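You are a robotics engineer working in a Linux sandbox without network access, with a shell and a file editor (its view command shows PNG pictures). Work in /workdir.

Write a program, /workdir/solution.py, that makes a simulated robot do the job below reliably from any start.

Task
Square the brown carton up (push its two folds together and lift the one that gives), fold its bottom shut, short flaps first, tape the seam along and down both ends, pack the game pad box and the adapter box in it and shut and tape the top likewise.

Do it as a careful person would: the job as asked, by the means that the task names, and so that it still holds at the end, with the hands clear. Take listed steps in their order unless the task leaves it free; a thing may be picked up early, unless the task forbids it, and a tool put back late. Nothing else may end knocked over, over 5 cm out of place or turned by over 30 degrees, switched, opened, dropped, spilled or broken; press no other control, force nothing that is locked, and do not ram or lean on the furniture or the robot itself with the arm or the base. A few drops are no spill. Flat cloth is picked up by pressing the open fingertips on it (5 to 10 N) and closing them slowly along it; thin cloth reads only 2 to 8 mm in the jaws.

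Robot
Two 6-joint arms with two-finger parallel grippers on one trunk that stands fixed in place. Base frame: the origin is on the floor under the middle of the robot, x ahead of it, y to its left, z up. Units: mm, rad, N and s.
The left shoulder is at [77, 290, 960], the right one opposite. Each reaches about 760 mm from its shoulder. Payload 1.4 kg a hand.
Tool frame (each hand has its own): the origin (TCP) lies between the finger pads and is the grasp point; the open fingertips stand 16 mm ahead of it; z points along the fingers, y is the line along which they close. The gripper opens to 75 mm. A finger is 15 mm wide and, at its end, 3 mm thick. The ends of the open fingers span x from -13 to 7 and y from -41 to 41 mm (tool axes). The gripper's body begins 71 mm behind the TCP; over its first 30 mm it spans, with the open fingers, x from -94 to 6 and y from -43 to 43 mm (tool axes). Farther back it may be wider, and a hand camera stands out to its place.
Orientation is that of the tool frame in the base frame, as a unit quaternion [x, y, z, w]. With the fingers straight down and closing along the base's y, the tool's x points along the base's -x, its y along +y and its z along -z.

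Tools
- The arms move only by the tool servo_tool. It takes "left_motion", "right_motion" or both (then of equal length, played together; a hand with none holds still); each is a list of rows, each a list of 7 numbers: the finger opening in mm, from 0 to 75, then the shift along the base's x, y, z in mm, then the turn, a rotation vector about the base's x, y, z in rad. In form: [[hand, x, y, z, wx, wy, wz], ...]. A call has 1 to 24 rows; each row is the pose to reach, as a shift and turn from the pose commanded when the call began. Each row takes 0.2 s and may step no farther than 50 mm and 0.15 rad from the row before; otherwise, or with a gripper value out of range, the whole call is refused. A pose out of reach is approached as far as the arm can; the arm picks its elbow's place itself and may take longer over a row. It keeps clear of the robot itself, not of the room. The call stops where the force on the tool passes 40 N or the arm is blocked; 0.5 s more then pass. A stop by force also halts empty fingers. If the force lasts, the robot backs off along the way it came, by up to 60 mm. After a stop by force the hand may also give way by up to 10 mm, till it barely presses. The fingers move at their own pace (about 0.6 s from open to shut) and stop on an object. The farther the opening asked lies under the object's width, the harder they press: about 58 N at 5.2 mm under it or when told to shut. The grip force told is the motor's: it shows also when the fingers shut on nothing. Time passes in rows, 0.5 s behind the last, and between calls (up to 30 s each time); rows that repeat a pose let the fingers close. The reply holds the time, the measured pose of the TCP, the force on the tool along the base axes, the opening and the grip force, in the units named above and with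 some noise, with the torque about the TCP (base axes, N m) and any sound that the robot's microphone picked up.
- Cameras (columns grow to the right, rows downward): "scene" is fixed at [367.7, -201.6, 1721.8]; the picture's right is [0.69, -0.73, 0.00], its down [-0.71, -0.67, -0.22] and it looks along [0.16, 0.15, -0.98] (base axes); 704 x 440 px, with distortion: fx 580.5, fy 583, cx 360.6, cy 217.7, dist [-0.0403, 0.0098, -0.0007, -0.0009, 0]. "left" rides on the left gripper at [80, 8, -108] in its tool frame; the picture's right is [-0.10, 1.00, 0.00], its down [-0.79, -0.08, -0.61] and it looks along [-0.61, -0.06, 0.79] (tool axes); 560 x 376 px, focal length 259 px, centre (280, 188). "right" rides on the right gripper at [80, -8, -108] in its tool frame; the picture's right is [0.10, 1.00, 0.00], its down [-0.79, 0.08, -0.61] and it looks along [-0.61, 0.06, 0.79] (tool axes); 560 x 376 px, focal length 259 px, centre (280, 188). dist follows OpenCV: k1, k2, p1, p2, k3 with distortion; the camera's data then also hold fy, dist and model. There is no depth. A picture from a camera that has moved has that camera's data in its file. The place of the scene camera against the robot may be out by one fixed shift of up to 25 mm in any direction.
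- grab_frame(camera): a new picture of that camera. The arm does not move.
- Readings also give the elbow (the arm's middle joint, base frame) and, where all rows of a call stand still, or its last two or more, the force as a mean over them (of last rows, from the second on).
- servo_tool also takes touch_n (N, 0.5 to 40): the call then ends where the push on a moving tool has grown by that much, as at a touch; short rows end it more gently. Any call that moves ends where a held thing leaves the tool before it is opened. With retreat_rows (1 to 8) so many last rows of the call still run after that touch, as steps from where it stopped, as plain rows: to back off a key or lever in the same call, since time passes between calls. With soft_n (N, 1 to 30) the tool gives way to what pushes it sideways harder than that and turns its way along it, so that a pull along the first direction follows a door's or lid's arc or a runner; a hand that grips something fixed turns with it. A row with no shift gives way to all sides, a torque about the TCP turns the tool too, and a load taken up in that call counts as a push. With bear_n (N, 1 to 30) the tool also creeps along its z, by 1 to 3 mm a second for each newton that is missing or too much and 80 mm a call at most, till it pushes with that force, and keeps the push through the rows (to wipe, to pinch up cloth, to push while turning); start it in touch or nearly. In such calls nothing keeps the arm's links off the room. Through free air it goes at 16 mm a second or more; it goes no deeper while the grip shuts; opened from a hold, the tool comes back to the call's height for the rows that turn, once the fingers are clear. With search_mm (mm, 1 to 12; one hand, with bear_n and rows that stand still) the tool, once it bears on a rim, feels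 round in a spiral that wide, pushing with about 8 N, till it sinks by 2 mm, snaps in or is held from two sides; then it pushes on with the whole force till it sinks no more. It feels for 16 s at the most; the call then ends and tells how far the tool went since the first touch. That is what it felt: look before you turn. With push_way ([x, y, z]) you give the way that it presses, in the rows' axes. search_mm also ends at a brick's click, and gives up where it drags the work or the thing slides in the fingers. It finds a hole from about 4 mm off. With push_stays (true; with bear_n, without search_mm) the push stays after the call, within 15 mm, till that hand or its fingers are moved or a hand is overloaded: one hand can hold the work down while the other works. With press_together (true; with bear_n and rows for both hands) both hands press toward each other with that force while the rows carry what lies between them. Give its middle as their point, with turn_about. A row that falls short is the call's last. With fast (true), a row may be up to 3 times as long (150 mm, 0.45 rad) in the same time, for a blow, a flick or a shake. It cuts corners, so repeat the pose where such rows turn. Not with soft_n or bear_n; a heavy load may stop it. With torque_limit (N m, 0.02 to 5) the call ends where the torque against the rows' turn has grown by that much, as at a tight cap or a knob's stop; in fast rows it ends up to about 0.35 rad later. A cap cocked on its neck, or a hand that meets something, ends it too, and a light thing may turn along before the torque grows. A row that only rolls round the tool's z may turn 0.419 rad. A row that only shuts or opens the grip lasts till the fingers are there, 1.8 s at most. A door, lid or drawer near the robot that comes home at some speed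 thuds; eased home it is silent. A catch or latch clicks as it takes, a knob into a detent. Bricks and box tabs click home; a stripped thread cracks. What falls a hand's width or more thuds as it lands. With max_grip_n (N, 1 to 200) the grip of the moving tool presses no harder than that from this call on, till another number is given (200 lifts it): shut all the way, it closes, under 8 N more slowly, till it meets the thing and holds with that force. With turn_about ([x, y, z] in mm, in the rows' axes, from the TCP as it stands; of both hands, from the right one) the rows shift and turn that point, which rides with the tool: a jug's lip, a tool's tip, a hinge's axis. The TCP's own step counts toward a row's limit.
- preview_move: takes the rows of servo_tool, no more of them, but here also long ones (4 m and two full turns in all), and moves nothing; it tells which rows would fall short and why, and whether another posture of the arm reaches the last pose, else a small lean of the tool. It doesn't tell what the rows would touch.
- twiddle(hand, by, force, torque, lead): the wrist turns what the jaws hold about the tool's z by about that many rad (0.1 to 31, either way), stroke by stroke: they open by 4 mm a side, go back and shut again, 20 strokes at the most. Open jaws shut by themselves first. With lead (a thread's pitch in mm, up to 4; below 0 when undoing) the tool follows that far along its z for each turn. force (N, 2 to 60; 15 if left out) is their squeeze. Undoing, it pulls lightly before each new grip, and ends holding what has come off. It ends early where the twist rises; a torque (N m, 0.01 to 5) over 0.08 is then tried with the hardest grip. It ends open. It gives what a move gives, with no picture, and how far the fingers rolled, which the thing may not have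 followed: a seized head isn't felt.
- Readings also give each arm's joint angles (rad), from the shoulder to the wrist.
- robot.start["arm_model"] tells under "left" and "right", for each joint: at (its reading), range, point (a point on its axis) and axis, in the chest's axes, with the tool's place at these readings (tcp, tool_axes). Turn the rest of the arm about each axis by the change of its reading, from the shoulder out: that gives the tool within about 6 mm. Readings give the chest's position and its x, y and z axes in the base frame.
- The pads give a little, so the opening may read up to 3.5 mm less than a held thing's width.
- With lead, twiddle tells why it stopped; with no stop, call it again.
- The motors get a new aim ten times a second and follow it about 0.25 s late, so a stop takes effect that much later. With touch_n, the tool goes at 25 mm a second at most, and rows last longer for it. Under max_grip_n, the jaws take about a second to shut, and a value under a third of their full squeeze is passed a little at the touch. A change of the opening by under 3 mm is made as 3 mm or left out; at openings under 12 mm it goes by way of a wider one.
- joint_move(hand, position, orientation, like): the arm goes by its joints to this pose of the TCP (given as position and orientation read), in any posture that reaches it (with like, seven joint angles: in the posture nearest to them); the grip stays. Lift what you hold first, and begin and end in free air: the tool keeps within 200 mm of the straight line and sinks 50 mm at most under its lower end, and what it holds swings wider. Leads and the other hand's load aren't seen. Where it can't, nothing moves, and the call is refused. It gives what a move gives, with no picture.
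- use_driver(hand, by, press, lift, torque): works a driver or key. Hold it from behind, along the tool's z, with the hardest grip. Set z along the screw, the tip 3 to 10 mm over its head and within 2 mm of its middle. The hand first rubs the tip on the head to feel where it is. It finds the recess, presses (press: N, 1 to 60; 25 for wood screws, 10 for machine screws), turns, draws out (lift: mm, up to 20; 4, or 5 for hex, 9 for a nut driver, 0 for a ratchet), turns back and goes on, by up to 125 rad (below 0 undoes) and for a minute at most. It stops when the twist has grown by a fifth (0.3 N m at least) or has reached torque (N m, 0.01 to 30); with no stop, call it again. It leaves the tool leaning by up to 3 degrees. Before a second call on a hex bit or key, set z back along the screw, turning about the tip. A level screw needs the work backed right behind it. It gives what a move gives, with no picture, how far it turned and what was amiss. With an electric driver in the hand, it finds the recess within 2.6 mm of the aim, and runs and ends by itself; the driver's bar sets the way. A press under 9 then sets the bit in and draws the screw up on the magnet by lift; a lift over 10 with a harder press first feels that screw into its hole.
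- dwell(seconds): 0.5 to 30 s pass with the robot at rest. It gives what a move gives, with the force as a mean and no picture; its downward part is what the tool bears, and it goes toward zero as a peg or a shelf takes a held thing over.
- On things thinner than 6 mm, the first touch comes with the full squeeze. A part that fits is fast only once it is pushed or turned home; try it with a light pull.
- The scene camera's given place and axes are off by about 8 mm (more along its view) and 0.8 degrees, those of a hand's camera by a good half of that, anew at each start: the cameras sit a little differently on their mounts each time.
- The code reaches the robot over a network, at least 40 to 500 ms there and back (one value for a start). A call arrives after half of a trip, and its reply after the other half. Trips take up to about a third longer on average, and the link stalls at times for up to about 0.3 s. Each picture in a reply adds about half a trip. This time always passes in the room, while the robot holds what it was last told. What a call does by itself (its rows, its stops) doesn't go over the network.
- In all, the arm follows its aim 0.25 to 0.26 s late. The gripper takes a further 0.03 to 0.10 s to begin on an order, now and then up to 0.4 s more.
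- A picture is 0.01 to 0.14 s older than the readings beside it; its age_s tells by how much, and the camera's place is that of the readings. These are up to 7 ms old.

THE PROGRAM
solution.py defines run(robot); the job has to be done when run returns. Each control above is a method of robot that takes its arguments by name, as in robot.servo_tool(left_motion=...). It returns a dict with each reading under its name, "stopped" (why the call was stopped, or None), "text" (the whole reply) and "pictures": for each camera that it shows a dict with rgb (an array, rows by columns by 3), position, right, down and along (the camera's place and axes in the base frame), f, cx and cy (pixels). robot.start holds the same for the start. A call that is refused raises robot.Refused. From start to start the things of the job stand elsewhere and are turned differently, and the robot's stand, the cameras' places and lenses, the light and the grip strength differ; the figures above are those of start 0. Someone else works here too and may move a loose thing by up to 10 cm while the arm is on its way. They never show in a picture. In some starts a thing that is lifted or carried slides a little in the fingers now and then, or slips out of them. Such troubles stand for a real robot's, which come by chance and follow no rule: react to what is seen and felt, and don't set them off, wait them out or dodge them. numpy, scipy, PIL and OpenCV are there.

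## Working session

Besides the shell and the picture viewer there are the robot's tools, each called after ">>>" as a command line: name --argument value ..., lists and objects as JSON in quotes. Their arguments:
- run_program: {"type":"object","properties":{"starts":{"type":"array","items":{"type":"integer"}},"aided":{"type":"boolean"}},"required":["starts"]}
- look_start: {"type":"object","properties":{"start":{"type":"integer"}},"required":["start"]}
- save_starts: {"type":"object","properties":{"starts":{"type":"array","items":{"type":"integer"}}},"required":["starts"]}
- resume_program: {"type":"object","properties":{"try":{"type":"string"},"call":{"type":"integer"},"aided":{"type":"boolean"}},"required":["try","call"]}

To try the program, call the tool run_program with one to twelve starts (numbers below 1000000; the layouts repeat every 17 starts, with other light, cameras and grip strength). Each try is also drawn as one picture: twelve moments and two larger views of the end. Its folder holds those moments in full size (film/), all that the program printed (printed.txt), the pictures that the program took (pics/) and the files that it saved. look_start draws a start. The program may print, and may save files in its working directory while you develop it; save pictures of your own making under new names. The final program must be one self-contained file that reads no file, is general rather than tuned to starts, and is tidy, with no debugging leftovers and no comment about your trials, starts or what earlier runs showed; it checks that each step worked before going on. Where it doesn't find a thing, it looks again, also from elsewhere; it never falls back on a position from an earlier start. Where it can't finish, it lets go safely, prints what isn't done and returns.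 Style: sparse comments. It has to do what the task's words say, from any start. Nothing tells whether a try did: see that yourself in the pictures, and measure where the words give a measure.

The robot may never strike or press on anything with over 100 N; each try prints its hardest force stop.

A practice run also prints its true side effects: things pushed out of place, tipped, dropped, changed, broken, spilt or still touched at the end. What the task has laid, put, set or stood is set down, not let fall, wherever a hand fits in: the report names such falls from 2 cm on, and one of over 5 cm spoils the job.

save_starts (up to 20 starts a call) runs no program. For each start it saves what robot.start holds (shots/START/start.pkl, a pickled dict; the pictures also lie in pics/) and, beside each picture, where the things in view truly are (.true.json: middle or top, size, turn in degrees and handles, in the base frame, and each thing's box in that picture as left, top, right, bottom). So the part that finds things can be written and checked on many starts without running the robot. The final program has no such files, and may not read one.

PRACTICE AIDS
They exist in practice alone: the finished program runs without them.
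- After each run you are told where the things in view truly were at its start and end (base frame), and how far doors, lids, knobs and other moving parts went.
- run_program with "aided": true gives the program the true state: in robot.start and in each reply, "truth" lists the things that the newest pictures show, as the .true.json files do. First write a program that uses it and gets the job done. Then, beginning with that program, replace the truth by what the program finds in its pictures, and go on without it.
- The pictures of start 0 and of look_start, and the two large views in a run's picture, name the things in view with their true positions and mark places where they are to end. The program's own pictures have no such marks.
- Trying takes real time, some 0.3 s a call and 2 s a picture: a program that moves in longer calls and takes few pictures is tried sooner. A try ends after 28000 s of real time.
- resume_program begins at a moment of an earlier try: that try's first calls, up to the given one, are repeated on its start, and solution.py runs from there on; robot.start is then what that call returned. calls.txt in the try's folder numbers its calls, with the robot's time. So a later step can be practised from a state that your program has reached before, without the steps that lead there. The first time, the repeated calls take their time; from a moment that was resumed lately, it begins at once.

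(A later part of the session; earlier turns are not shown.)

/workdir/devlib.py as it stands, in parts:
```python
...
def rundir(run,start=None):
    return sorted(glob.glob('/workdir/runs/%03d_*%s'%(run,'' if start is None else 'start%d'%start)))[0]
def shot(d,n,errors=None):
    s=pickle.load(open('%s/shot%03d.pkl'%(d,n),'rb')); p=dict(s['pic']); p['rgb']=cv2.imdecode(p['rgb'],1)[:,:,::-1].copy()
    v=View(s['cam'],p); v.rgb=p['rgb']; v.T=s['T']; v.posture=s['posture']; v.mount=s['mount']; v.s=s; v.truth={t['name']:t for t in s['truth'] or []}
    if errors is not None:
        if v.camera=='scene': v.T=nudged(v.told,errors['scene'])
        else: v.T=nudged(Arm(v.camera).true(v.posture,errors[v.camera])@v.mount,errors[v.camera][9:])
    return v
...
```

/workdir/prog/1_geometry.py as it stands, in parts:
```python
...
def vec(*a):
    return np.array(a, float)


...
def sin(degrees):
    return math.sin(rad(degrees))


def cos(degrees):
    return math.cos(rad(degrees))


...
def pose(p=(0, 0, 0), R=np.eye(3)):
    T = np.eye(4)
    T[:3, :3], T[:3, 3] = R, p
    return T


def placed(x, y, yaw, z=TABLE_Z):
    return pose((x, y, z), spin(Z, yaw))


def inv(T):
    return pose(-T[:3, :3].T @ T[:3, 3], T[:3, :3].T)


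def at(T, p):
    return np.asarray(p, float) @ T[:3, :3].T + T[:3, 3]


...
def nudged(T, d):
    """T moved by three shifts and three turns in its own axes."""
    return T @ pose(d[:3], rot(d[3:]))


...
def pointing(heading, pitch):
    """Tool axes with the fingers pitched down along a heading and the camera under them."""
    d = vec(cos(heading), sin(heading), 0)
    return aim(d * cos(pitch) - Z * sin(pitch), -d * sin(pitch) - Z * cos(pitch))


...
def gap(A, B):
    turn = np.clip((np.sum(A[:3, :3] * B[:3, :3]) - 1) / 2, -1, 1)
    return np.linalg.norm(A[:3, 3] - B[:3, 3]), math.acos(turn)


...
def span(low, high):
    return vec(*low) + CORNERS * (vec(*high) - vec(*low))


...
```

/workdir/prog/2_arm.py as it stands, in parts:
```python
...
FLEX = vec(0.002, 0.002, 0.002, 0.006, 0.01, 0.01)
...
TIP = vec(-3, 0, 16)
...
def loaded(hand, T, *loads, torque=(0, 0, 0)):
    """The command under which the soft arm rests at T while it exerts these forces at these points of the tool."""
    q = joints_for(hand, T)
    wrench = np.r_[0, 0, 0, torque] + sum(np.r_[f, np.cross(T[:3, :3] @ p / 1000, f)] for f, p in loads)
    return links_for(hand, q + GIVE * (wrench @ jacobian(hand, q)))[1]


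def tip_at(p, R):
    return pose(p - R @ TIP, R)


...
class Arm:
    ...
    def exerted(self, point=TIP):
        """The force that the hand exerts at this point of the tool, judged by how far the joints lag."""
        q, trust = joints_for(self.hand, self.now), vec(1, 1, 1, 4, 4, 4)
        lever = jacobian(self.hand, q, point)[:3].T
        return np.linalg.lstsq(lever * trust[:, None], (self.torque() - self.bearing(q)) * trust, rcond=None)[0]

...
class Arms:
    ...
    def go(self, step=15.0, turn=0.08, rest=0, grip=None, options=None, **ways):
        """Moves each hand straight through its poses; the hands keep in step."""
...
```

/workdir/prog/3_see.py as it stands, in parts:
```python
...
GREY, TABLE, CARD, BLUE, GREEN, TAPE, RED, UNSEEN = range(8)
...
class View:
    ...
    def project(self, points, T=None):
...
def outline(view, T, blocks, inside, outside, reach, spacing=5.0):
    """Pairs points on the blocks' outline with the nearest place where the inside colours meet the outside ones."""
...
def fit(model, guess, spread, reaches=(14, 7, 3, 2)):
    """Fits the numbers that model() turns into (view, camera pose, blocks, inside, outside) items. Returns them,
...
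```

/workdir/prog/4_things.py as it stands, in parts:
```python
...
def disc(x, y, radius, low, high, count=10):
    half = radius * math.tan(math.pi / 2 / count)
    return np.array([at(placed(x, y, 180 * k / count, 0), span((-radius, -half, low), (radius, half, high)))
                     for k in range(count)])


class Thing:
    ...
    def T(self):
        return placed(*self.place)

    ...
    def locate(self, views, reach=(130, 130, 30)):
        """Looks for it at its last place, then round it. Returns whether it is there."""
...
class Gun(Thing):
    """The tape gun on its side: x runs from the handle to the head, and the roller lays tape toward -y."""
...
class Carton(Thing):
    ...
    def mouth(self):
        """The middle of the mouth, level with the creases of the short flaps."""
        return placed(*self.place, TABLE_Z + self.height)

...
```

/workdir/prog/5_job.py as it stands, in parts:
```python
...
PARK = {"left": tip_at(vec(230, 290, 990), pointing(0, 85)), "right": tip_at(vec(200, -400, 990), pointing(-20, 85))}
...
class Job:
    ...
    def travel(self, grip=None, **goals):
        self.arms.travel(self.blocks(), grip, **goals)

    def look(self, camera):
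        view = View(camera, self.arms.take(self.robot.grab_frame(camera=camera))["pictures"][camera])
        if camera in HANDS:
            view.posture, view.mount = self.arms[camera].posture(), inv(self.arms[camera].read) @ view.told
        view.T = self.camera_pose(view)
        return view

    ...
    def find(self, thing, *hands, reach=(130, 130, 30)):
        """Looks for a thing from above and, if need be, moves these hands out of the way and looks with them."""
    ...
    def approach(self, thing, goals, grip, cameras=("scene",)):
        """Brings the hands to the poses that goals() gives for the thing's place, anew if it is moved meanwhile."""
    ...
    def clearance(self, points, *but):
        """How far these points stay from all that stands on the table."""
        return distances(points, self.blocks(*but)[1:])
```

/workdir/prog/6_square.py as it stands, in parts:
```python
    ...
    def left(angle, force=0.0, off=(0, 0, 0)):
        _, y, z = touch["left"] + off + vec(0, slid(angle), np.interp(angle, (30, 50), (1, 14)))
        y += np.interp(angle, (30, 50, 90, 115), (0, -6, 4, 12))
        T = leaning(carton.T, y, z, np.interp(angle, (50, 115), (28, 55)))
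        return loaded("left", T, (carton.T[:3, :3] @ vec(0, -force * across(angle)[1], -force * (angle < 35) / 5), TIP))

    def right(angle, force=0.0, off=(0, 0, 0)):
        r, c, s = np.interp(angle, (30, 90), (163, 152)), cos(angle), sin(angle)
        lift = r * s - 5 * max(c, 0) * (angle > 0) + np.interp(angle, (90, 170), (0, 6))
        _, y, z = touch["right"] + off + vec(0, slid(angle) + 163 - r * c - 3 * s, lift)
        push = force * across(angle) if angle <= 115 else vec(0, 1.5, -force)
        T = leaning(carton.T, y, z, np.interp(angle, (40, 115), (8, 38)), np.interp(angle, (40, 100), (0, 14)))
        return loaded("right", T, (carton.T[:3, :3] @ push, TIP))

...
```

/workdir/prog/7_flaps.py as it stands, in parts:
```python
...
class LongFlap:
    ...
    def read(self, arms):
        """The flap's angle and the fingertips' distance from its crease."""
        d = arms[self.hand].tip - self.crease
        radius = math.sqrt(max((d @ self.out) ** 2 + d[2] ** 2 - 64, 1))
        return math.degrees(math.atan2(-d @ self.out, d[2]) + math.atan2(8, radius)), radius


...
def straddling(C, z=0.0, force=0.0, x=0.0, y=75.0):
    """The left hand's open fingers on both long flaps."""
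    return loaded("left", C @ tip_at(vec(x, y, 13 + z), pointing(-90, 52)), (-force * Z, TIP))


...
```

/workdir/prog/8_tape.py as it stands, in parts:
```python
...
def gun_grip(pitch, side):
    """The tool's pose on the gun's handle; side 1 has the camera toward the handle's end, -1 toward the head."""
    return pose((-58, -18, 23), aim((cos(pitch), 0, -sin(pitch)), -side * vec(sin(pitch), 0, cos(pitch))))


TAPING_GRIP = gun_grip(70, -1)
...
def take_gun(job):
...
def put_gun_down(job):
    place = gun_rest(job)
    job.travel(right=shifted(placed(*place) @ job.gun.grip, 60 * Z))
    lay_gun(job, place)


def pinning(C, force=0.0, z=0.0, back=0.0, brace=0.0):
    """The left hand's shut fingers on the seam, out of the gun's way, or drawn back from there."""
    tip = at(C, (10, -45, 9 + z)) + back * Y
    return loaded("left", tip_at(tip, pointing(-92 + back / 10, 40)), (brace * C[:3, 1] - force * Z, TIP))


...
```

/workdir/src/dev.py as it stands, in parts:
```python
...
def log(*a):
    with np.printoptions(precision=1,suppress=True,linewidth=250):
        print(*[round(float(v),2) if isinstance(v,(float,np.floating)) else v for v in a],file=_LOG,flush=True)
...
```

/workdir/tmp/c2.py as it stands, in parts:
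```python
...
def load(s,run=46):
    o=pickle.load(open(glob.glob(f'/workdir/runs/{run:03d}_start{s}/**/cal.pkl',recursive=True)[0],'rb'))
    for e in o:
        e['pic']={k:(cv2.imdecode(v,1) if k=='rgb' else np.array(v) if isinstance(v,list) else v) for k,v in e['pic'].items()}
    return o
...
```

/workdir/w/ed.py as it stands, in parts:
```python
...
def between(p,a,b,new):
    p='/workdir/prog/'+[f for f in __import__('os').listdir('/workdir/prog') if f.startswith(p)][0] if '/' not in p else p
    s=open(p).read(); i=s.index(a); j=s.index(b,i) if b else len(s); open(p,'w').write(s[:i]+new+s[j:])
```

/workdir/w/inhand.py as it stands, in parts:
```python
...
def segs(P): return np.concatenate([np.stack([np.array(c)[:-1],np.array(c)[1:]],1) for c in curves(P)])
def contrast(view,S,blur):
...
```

```bash
cd /workdir; ./p <<E
import time
about=lambda p:pose((-58,-18,29))@nudged(np.eye(4),np.r_[p[:3],np.radians(p[3:])])@pose((58,18,-29))
H=span((-151,-28.7,13.5),(-22,-7.7,44.5))[None]
parts=[(H,[RED],[TABLE,GREY,CARD]),(np.concatenate([disc(36.5,8.5,53.3,5,53),disc(140,-50.5,12,5,53,4)]),[TAPE],[TABLE,GREY])]
ims=[]
for run,s,ns in ((60,51,(61,)),(60,53,(68,113)),(60,54,(69,109)),(60,55,(57,101)),(60,58,(63,)),(58,35,(2,39))):
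    for n in ns:
        v=shot(rundir(run,s),n); assert v.camera=='scene'; G=v.s['now']['right']@inv(gun_grip(70,-1)); t=time.time()
        model=lambda p:[(v,v.T,at(G@about(p),b),i,o) for b,i,o in parts]
        p,un,m=fit(model,np.zeros(6),(5,3,6,1,5,1),(10,6,3,2))
        log(s,n,p,'unsure',un,m,'roller',at(about(p),Gun.ROLLER)-Gun.ROLLER,v.truth['red tape gun'].get('tilt'),v.told[:3,3])
        im=cv2.resize(v.rgb,None,fx=2,fy=2,interpolation=cv2.INTER_CUBIC)
        for _,_,b,i,o in model(p):
            r=outline(v,v.T,b,i,o,2)
            if r:
                for q in r[3]: cv2.circle(im,tuple(((q+.5)*2).astype(int).tolist()),2,(0,255,255),-1)
        c=(v.project(at(G,(0,-10,29))[None])[0]*2).astype(int); im=cv2.copyMakeBorder(im,200,200,200,200,0); ims.append(im[c[1]+60:c[1]+340,c[0]+70:c[0]+330])
cv2.imwrite('tmp/a.png',np.vstack([np.hstack(ims[:5]),np.hstack(ims[5:])])[:,:,::-1])
E
```

```text
51 61 [-3.4  3.1  4.5  0.3  1.1  0.3] unsure [4.1 1.1 1.2 0.8 0.5 0.3] [ 7 55] roller [-3.3  3.9  0.7] 92 [ 338.8   30.9 1726.5]
53 68 [-0.3  0.1 -1.3  0.   3.2 -0.1] unsure [4.8 2.3 5.7 1.  2.1 0.7] [0 9] roller [ -0.7  -0.1 -12.4] 92 [  66.5  -67.1 1741.9]
53 113 [-0.7 -0.8 -7.9  0.1  2.4  0.1] unsure [4.3 1.9 1.9 1.  0.9 0.6] [ 4 12] roller [ -0.9  -0.5 -16.4] 93 [  66.5  -67.1 1741.9]
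54 69 [ 1.  -4.9  1.9  0.   4.2  0.4] unsure [4.6 0.4 1.8 0.9 0.6 0.3] [22 21] roller [  0.6  -3.6 -12.8] 95 [ 308.6 -244.8 1723. ]
54 109 [-1.5 -3.1 -3.7 -0.1  0.8  0.7] unsure [4.7 0.5 1.9 0.9 0.7 0.4] [14 23] roller [-1.2 -0.8 -6.5] 92 [ 308.6 -244.8 1723. ]
55 57 [-1.4  0.9 -2.2 -0.2  0.5  0. ] unsure [4.6 1.8 1.  0.6 0.5 0.6] [  8 106] roller [-1.4  1.  -3.9] 91 [ 175.   105.  2023.8]
55 101 [-1.4  1.7 -6.9  0.2  0.4  0.2] unsure [4.6 1.7 1.5 0.7 0.7 0.6] [ 3 94] roller [-1.3  2.5 -8.3] 91 [ 175.   105.  2023.8]
58 63 [-0.7 -0.8  5.2  0.   0.9  0.6] unsure [4.8 1.3 2.7 0.9 1.  0.4] [ 8 36] roller [-0.4  1.4  2. ] 92 [ 414.6  123.4 1710.9]
35 2 [ 1.7 -1.3 -4.5  0.2  0.3  0.1] unsure [4.3 1.  1.4 0.8 0.4 0.3] [12 45] roller [ 1.8 -1.  -5.6] 91 [ 394.7   68.7 1700.2]
35 39 [ 0.7 -0.8 -1.1  0.3 -0.1  0.2] unsure [4.8 0.9 1.4 0.8 0.5 0.3] [12 41] roller [ 0.8 -0.  -1. ] 91 [ 394.7   68.7 1700.2]
```

View /workdir/tmp/a.png

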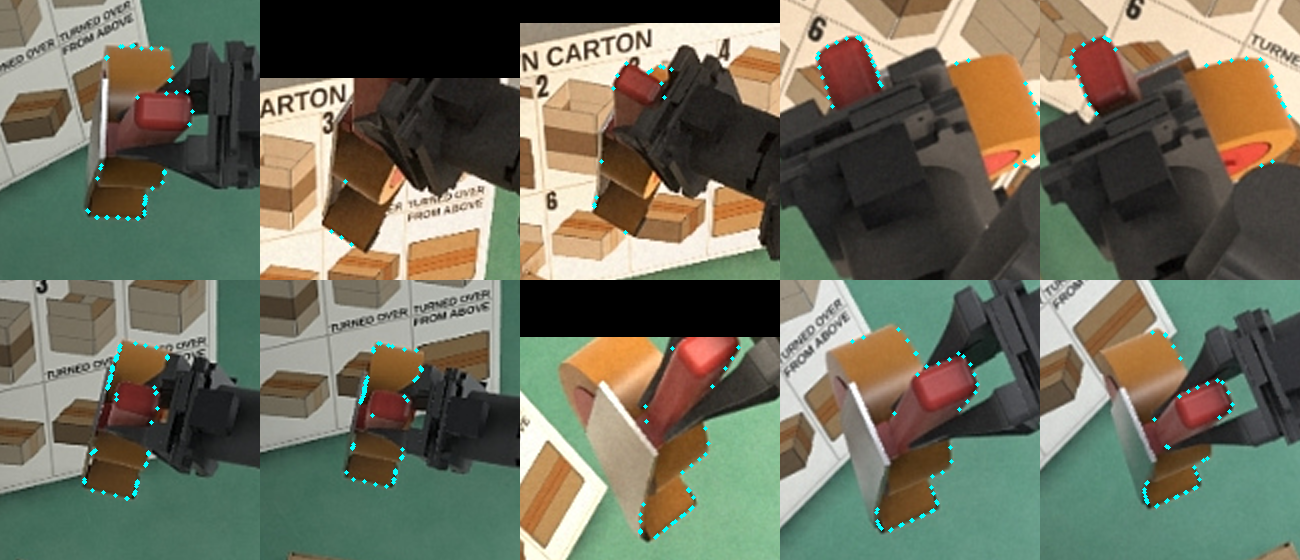

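```bash
cd /workdir; ./p <<E
for run,s in ((60,51),(60,53),(60,54),(60,55),(60,58),(58,35)):
    d=rundir(run,s); off=None; out=[]
    for f in sorted(glob.glob(d+'/shot*.pkl')):
        S=pickle.load(open(f,'rb')); T={t['name']:t for t in S['truth'] or []}; st=S['state']
        if 'brown carton' in T and st['carton']['stance']>0:
            c=st['carton']; est=at(placed(*c['place'],0),(81.5*(1 if c['stance']==2 else -1),0,0)); off=(np.array(T['brown carton']['centre'])-est)*(1,1,0)
        if S['cam']=='right' and 18<S['w']['right']<30 and st['gun']['place'][2]>45 and 'red tape gun' in T and not st['gun']['on_table']:
            G=S['now']['right']@inv(gun_grip(70,-1)); t=T['red tape gun']
            out.append('#%s %s tilt %s/%.0f'%(f[-7:-4],(at(inv(G),np.array(t['centre'])-off)-(0,0,29)).round().astype(int),t.get('tilt'),np.degrees(np.arccos(G[2,2]))))
    print(s,' | '.join(out))
E
```

```text
51 #062 [-9  0 -6] tilt 92/90 | #064 [-2 -3 -7] tilt 90/89 | #067 [-7  2  1] tilt 91/90
53 #069 [-19  -3 -12] tilt 92/90 | #071 [-10  -6  -9] tilt 90/89 | #074 [-19  -5 -10] tilt 92/90 | #114 [-18  -5  -5] tilt 93/90 | #116 [-9 -6 -3] tilt 90/89 | #120 [-10  -5   0] tilt 90/89
54 #070 [-3 -2 -4] tilt 95/90 | #072 [ 5 -3 -3] tilt 94/90 | #075 [-4 -3 -3] tilt 95/90 | #110 [-7 -1 -5] tilt 92/90 | #112 [ 3 -2 -3] tilt 90/90 | #115 [-7 -1 -5] tilt 92/90
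55 #058 [-7  3 -4] tilt 91/90 | #060 [-1  0 -4] tilt 90/90 | #063 [-8  1 -2] tilt 91/90 | #102 [-6  4 -9] tilt 91/90 | #104 [ 2  2 -8] tilt 90/90 | #107 [ -6   3 -11] tilt 91/90
58 #064 [-5  3  3] tilt 92/90 | #066 [2 1 3] tilt 91/90 | #069 [-1 -2  0] tilt 89/88
35 #003 [-2  2 -2] tilt 91/90 | #040 [-4  2  0] tilt 91/90
```

```bash
cd /workdir; ./p <<E
exec(open('w/inhand.py').read())
import time
P=pickle.load(open('w/P.pkl','rb')); S=segs(P)
def about(p): return pose((-58,-18,29))@nudged(np.eye(4),np.r_[p[:3],np.radians(p[3:])])@pose((58,18,-29))
def refine(v,G,p,spread):
    fine=contrast(v,S,1); on=np.flatnonzero(spread); spread=np.array(spread,float)
    def full(x): q=np.zeros(6); q[on]=x; return q
    f=lambda x:-fine((G@about(full(x)))[None])[0]+0.002*np.sum((x/spread[on])**2)
    x=p[on]
    for size in (2,1):
        r=minimize(f,x,method='Nelder-Mead',options=dict(initial_simplex=x+size*np.eye(len(on)+1,len(on),-1),xatol=.05,fatol=1e-4)); x=r.x
    return full(x),-r.fun
grid=np.array([(u,0,w,0,t,0) for u in range(-24,25,2) for w in range(-12,13,4) for t in range(-20,21,2)],float); GA=np.array([about(p) for p in grid])
def slide(v,G0):
    sc=contrast(v,S,2)(G0@GA)-0.002*((grid[:,[0,2,4]]/(8,3,8))**2).sum(1)
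    return max((refine(v,G0,grid[k],(8,0,3,0,8,0)) for k in np.argsort(-sc)[:4]),key=lambda r:r[1])
for run,s,refs in ((60,51,[(59,62,64,67)]),(60,53,[(66,69,71,74),(111,114,116,120)]),(60,54,[(67,70,72,75),(107,110,112)]),(60,55,[(55,58,60,63),(99,102,104,107)]),(60,58,[(61,64,66,69)]),(58,35,[(None,3,40)])):
    for ns in refs:
        grip=gun_grip(70,-1); out=[]
        if ns[0]:
            v=shot(rundir(run,s),ns[0]); G=v.s['now']['right']@inv(grip)
            p,sc=max((refine(v,G,np.array([u,w,0,0,0,0.]),(3,3,3,1,1,1)) for u in (-2,0,2) for w in (-2,0,2)),key=lambda r:r[1])
            grip=inv(about(p))@grip; out+=[p,round(sc,2),'|']
        for n in ns[1:]:
            v=shot(rundir(run,s),n); t=time.time(); p,sc=slide(v,v.s['now']['right']@inv(grip)); out+=[p[::2],round(sc,2)]
        log(s,*out,round(time.time()-t,1))
E
```

```text
51 [-1.2 -1.2  0.7 -0.1  0.1  0. ] 0.75 | [ 0.6  5.7 -1.8] 0.5 [ 1.5  5.9 -2. ] 0.45 [ 0.7  4.3 -1.4] 0.52 0.3
53 [-1.5  0.1 -3.9  0.5  0.  -0.4] 0.77 | [-1.5 -7.   1.7] 0.58 [-0.7 -4.5  1.1] 0.66 [-1.1 -4.6  1.4] 0.62 0.3
53 [-1.   0.2 -1.1  0.4  0.2 -0.3] 0.77 | [-0.4 -7.2  1.8] 0.57 [-0.8 -5.6  1.2] 0.59 [ 0.9 -1.1 -1.3] 0.63 0.3
54 [ 0.2  0.9 -0.9  0.1  0.   0.2] 0.78 | [ 4.7 -4.2  4.1] 0.62 [ 5.  -2.3  3.8] 0.69 [ 4.9 -4.4  4.3] 0.6 0.3
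54 [ 0.9  1.2 -5.2  0.1 -0.1  0.1] 0.78 | [ 1.2 -2.   0.4] 0.68 [ 1.4 -1.7  0.2] 0.7 0.3
55 [-0.4 -0.5 -1.7  0.1  0.2  0.3] 0.71 | [-0.7 -2.5  0.3] 0.69 [-1.2 -2.5 -0.2] 0.67 [-0.9  0.3 -0.3] 0.68 0.3
55 [ 1.4  0.  -5.1  0.  -0.1  0.1] 0.7 | [-1.4 -3.3  0.5] 0.69 [-1.4 -2.8  0.1] 0.66 [-1.1 -4.1  0.8] 0.66 0.3
58 [-0.6 -0.1  1.5 -0.2  0.4 -0.3] 0.72 | [ 1.4  4.5 -0. ] 0.52 [ 2.   3.1 -1.9] 0.48 [ 1.8  3.5 -0.8] 0.54 0.3
35 [ 5.5 -4.4  0.6] 0.35 [ 3.3 -2.1  0.7] 0.4 0.3
```

```bash
cd /workdir
./ed <<'E'
sub('5',"max(80, 0.75 *","max(40, 0.75 *",
"            if not thing.locate([self.look(camera) for camera in cameras]):","            if not thing.locate([self.look(camera) for camera in cameras], known=True):")
between('5',"\n    def clearance(",None,"")
sub('4','''    def locate(self, views, reach=(130, 130, 30)):
        """Looks for it at its last place, then round it. Returns whether it is there."""''','''    def locate(self, views, reach=(130, 130, 30), known=False):
        """Looks for it at its last place, then round it; a poor view does to confirm a known place."""''',
'''            found = shown > 0.25 and wrong < self.STRAY and matches.sum() >= 25 and (unsure[:3] < self.UNSURE).all()
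''','''            fits = shown > 0.25 and wrong < self.STRAY and matches.sum() >= 20
            found = fits and (unsure[:3] < self.UNSURE).all()
''','''                return True
        return False
''','''                return True
            if fits and known and (unsure[:3] < (8, 8, 3)).all() and (abs(p[:3] - self.place) < (5, 5, 2.5)).all():
                return True
        return False
''')
between('8','def pinning(','def face_seam','''def pinning(C, force=0.0, z=0.0, back=0.0, brace=0.0):
    """The left hand's shut fingers on the seam, out of the gun's way, or drawn back from there."""
    T = tip_at(at(C, (10, -45, 15 + z)) + back * Y, pointing(-92 + back / 10, 40))
    force = min(force, 125 / gap(T, loaded("left", T, (-Z, TIP)))[0])
    return loaded("left", T, (brace * C[:3, 1] - force * Z, TIP))


def rolling(C, grip, y, z, lean, push=(0, 0)):
    """The hand with the gun's roller at y along the seam and z over the top, pushing along these two."""
    u, v = -cos(lean) * Z - sin(lean) * C[:3, 1], sin(lean) * Z - cos(lean) * C[:3, 1]
    R = np.c_[u, v, np.cross(u, v)]
    T = pose(at(C, (0, y, z + 1.5)) - R @ Gun.ROLLER, R) @ grip
    return loaded("right", T, (C[:3, :3] @ vec(0, *push), at(inv(grip), Gun.ROLLER)))


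def tape_seam(job):
    """Lays one strip up the right end, along the seam and down the left end, while the left hand holds the carton."""
    arms, carton, gun, felt = job.arms, job.carton, job.gun, np.zeros(3)
    take_gun(job)

    def roller(*where):
        return rolling(carton.mouth @ pose(felt), gun.grip, *where)

    def place():
        return at(inv(carton.mouth) @ arms.right.now @ inv(gun.grip), gun.ROLLER) - felt - 1.5 * Z

    def rep(tag):
        G = inv(carton.mouth) @ arms.right.now @ inv(gun.grip)
        log('@' + tag, place(), math.degrees(math.atan2(-G[1, 0], -G[2, 0])),
            arms.right.exerted(at(inv(gun.grip), gun.ROLLER)) @ carton.mouth[:3, :3], 'L', at(inv(carton.mouth), arms.left.tip), gap(arms.left.aim, arms.left.now)[0], arms.heard)
        arms.heard = []

    job.approach(carton, lambda: {"right": roller(-190, 65, 20)}, {})
    rep('ready'); job.look('right')
    C = carton.mouth
    arms.go(right=roller(-95, 40, 20), rest=1); job.look('left')
    arms.go(right=roller(-95, -8, 20), step=5, rest=3); rep('touch'); job.look('left')
    felt[2] = place()[2] - 12
    arms.go(right=[roller(-95, 35, 20), roller(-155, 30, 15), roller(-148, -46, 15)]); rep('off')
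    arms.go(right=roller(-125, -46, 15, (6.5, 0)), step=6, rest=3); rep('wall')
    felt[1] = place()[1] + 127.5
    arms.go(right=[roller(-125, -22, 15, (6.5, 1)), roller(-125, -12, 17, (6, 0.5))], step=5); rep('up')
    arms.go(right=[roller(-125, -6, 18, (2.5, 0.5)), roller(-124, 4, 19, (1, 0.5)), roller(-119, 16, 21, (0.5, 0.5))], step=4, rest=1); rep('edge')
    arms.go(right=[roller(-108, 18, 23, (0.5, 0)), roller(-104, 14, 24, (0, -2))], step=4, rest=1); rep('over')
    arms.go(right=[roller(-100, 16, 24, (0, -8)), roller(-68, 16, 25, (0, -8))], step=5); rep('top'); job.look('left'); job.look('right')
    arms.go(left=[straddling(C), straddling(C, 15, y=110), straddling(C, 50, x=70, y=120)])
    job.travel({"left": 0}, left=pinning(C, 0, 50, 170))
    arms.go(right=[roller(-20, 16, 36, (0, -8)), roller(95, 16, 38, (0, -8))], step=8); rep('t95')
    arms.go(left=[pinning(C, 0, 30, 70), pinning(C, 0, 10)])
    arms.go(left=pinning(C, 16), step=8, rest=2); rep('pin')
    arms.go(right=[roller(113, 15, 44, (0, -7)), roller(120, 11, 52, (0, -4)), roller(123, 2, 57, (-1, -2)),
                   roller(123, -10, 60, (-1.5, -1))], step=4); rep('edge')
    arms.go(right=roller(124, -11, 60, (-6, -1)), left=pinning(C, 16, brace=1.5), step=5); rep('on')
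    for z in range(-16, -52, -5):
        arms.go(right=roller(124, z, 60, (-6, -1)), step=5); rep('w')
    for lean in (48, 40, 34, 26):
        arms.go(right=roller(124, -51, lean, (-4.5, -1)), turn=0.04)
        cut = "snap" in arms.heard; rep('cut%d' % lean)
        if cut:
            break
    arms.go(right=roller(160, -40, 30), left=pinning(C, 10), step=6); rep('away')
    arms.go(left=[pinning(C), pinning(C, 0, 30, 70), pinning(C, 0, 50, 170)])
    arms.go(right=[roller(160, 55, 25), roller(60, 85, 20), roller(-190, 85, 20)])
    job.look('right')
    put_gun_down(job)
    job.travel(left=PARK["left"])
    job.find(carton, "left")


''')
sub('8',"[pinning(C, 0, 15), far","[pinning(C, 0, 10), far","125, -30, 60, (-6, -1)), rolling(C, TAPING_GRIP, -140, -48, 15)","125, -25, 60, (-6, -1)), rolling(C, TAPING_GRIP, -140, -46, 15)",
"    job.look('right'); job.look('scene')\n","    job.look('right')\n")
E
cat > T <<'E'
#!/bin/bash
# T RUN [START]: compact taping log
for d in /workdir/runs/$(printf %03d $1)_*${2}; do echo "## $(basename $d)"; grep -E "^@" $d/log.txt | grep -v -E "^@(${X:-ready|off|away}) " | sed -e 's/^@//' $([ -z "$LL" ] && echo '-e s/.L.\[[^]]*\].[0-9.]*//') -e "s/'rip'/r/g; s/'snap'/SNAP/g; s/, //g; s/\.[0-9]*//g; s/  */ /g; s/\[ /[/g; s/ \]/]/g; s/ \[\]//" | tr '\n' '|' | sed 's/|touch/\ntouch/g'; echo; done
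E
cat > F <<'E'
#!/bin/bash
# F RUN [START]: where each start ended, with the lines before a failure
for d in /workdir/runs/$(printf %03d $1)_*${2}; do echo "## $(basename $d) $(grep '^== ' $d/log.txt | tail -1)"; grep -B${B:-4} -A9 FAILED $d/log.txt | grep -v -E "^    [~^ ]+$|^  File|^$|try: return _play|^    raise " | sed 's/[~^]\{4,\}//g' | cut -c1-${W:-190}; done
E
chmod +x T F; ./mk back; ./dr tape tape2 0 7 2>&1 | cut -c1-600
```

```text
/workdir/solution.py:1449: RuntimeWarning: divide by zero encountered in scalar divide
  force = min(force, 125 / gap(T, loaded("left", T, (-Z, TIP)))[0])
# 0 t=55 calls=26 == tape|REACH 27 left -1.2|FAILED 26   line 370, in go|line 1671, in _dev_play|line 339, in play|raise Failed(f"the {h} hand does not reach that far")|solution.Failed: the left hand does not reach that far
# 7 t=71 calls=31 == tape|REACH 27 left -0.02|!! arms 30 27.47|!! arms 31 16.02|!! ff 31 left -0.11|!! ff 31 left -0.12|REACH 32 left -1.19|FAILED 31   line 370, in go|line 1671, in _dev_play|line 339, in play|raise Failed(f"the {h} hand does not reach that far")|solution.Failed: the left hand does not reach that far
```

```bash
cd /workdir; ./ed <<'E'
sub('8',"125 / gap(T, loaded(\"left\", T, (-Z, TIP)))[0])","125 / max(gap(T, loaded(\"left\", T, (-Z, TIP)))[0], 1))")
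E
./mk back; ./dr square tape2 0 7 2>&1 | cut -c1-600
```

```text
# 0 t=291 calls=128 == square|!! game pad box 4 left -3.01|!! game pad box 5 left -1.0|!! game pad box 6 left 2.64|REACH 12 right -0.03|== tape|REACH 132 right -0.81|FAILED 131   line 370, in go|line 1671, in _dev_play|line 339, in play|raise Failed(f"the {h} hand does not reach that far")|solution.Failed: the right hand does not reach that far
# 7 t=290 calls=128 == square|REACH 2 right -0.02|!! game pad box 9 left -2.72|!! game pad box 11 left 0.39|== long|!! arms 92 31.37|== tape|REACH 132 right -0.72|FAILED 131   line 370, in go|line 1671, in _dev_play|line 339, in play|raise Failed(f"the {h} hand does not reach that far")|solution.Failed: the right hand does not reach that far
```

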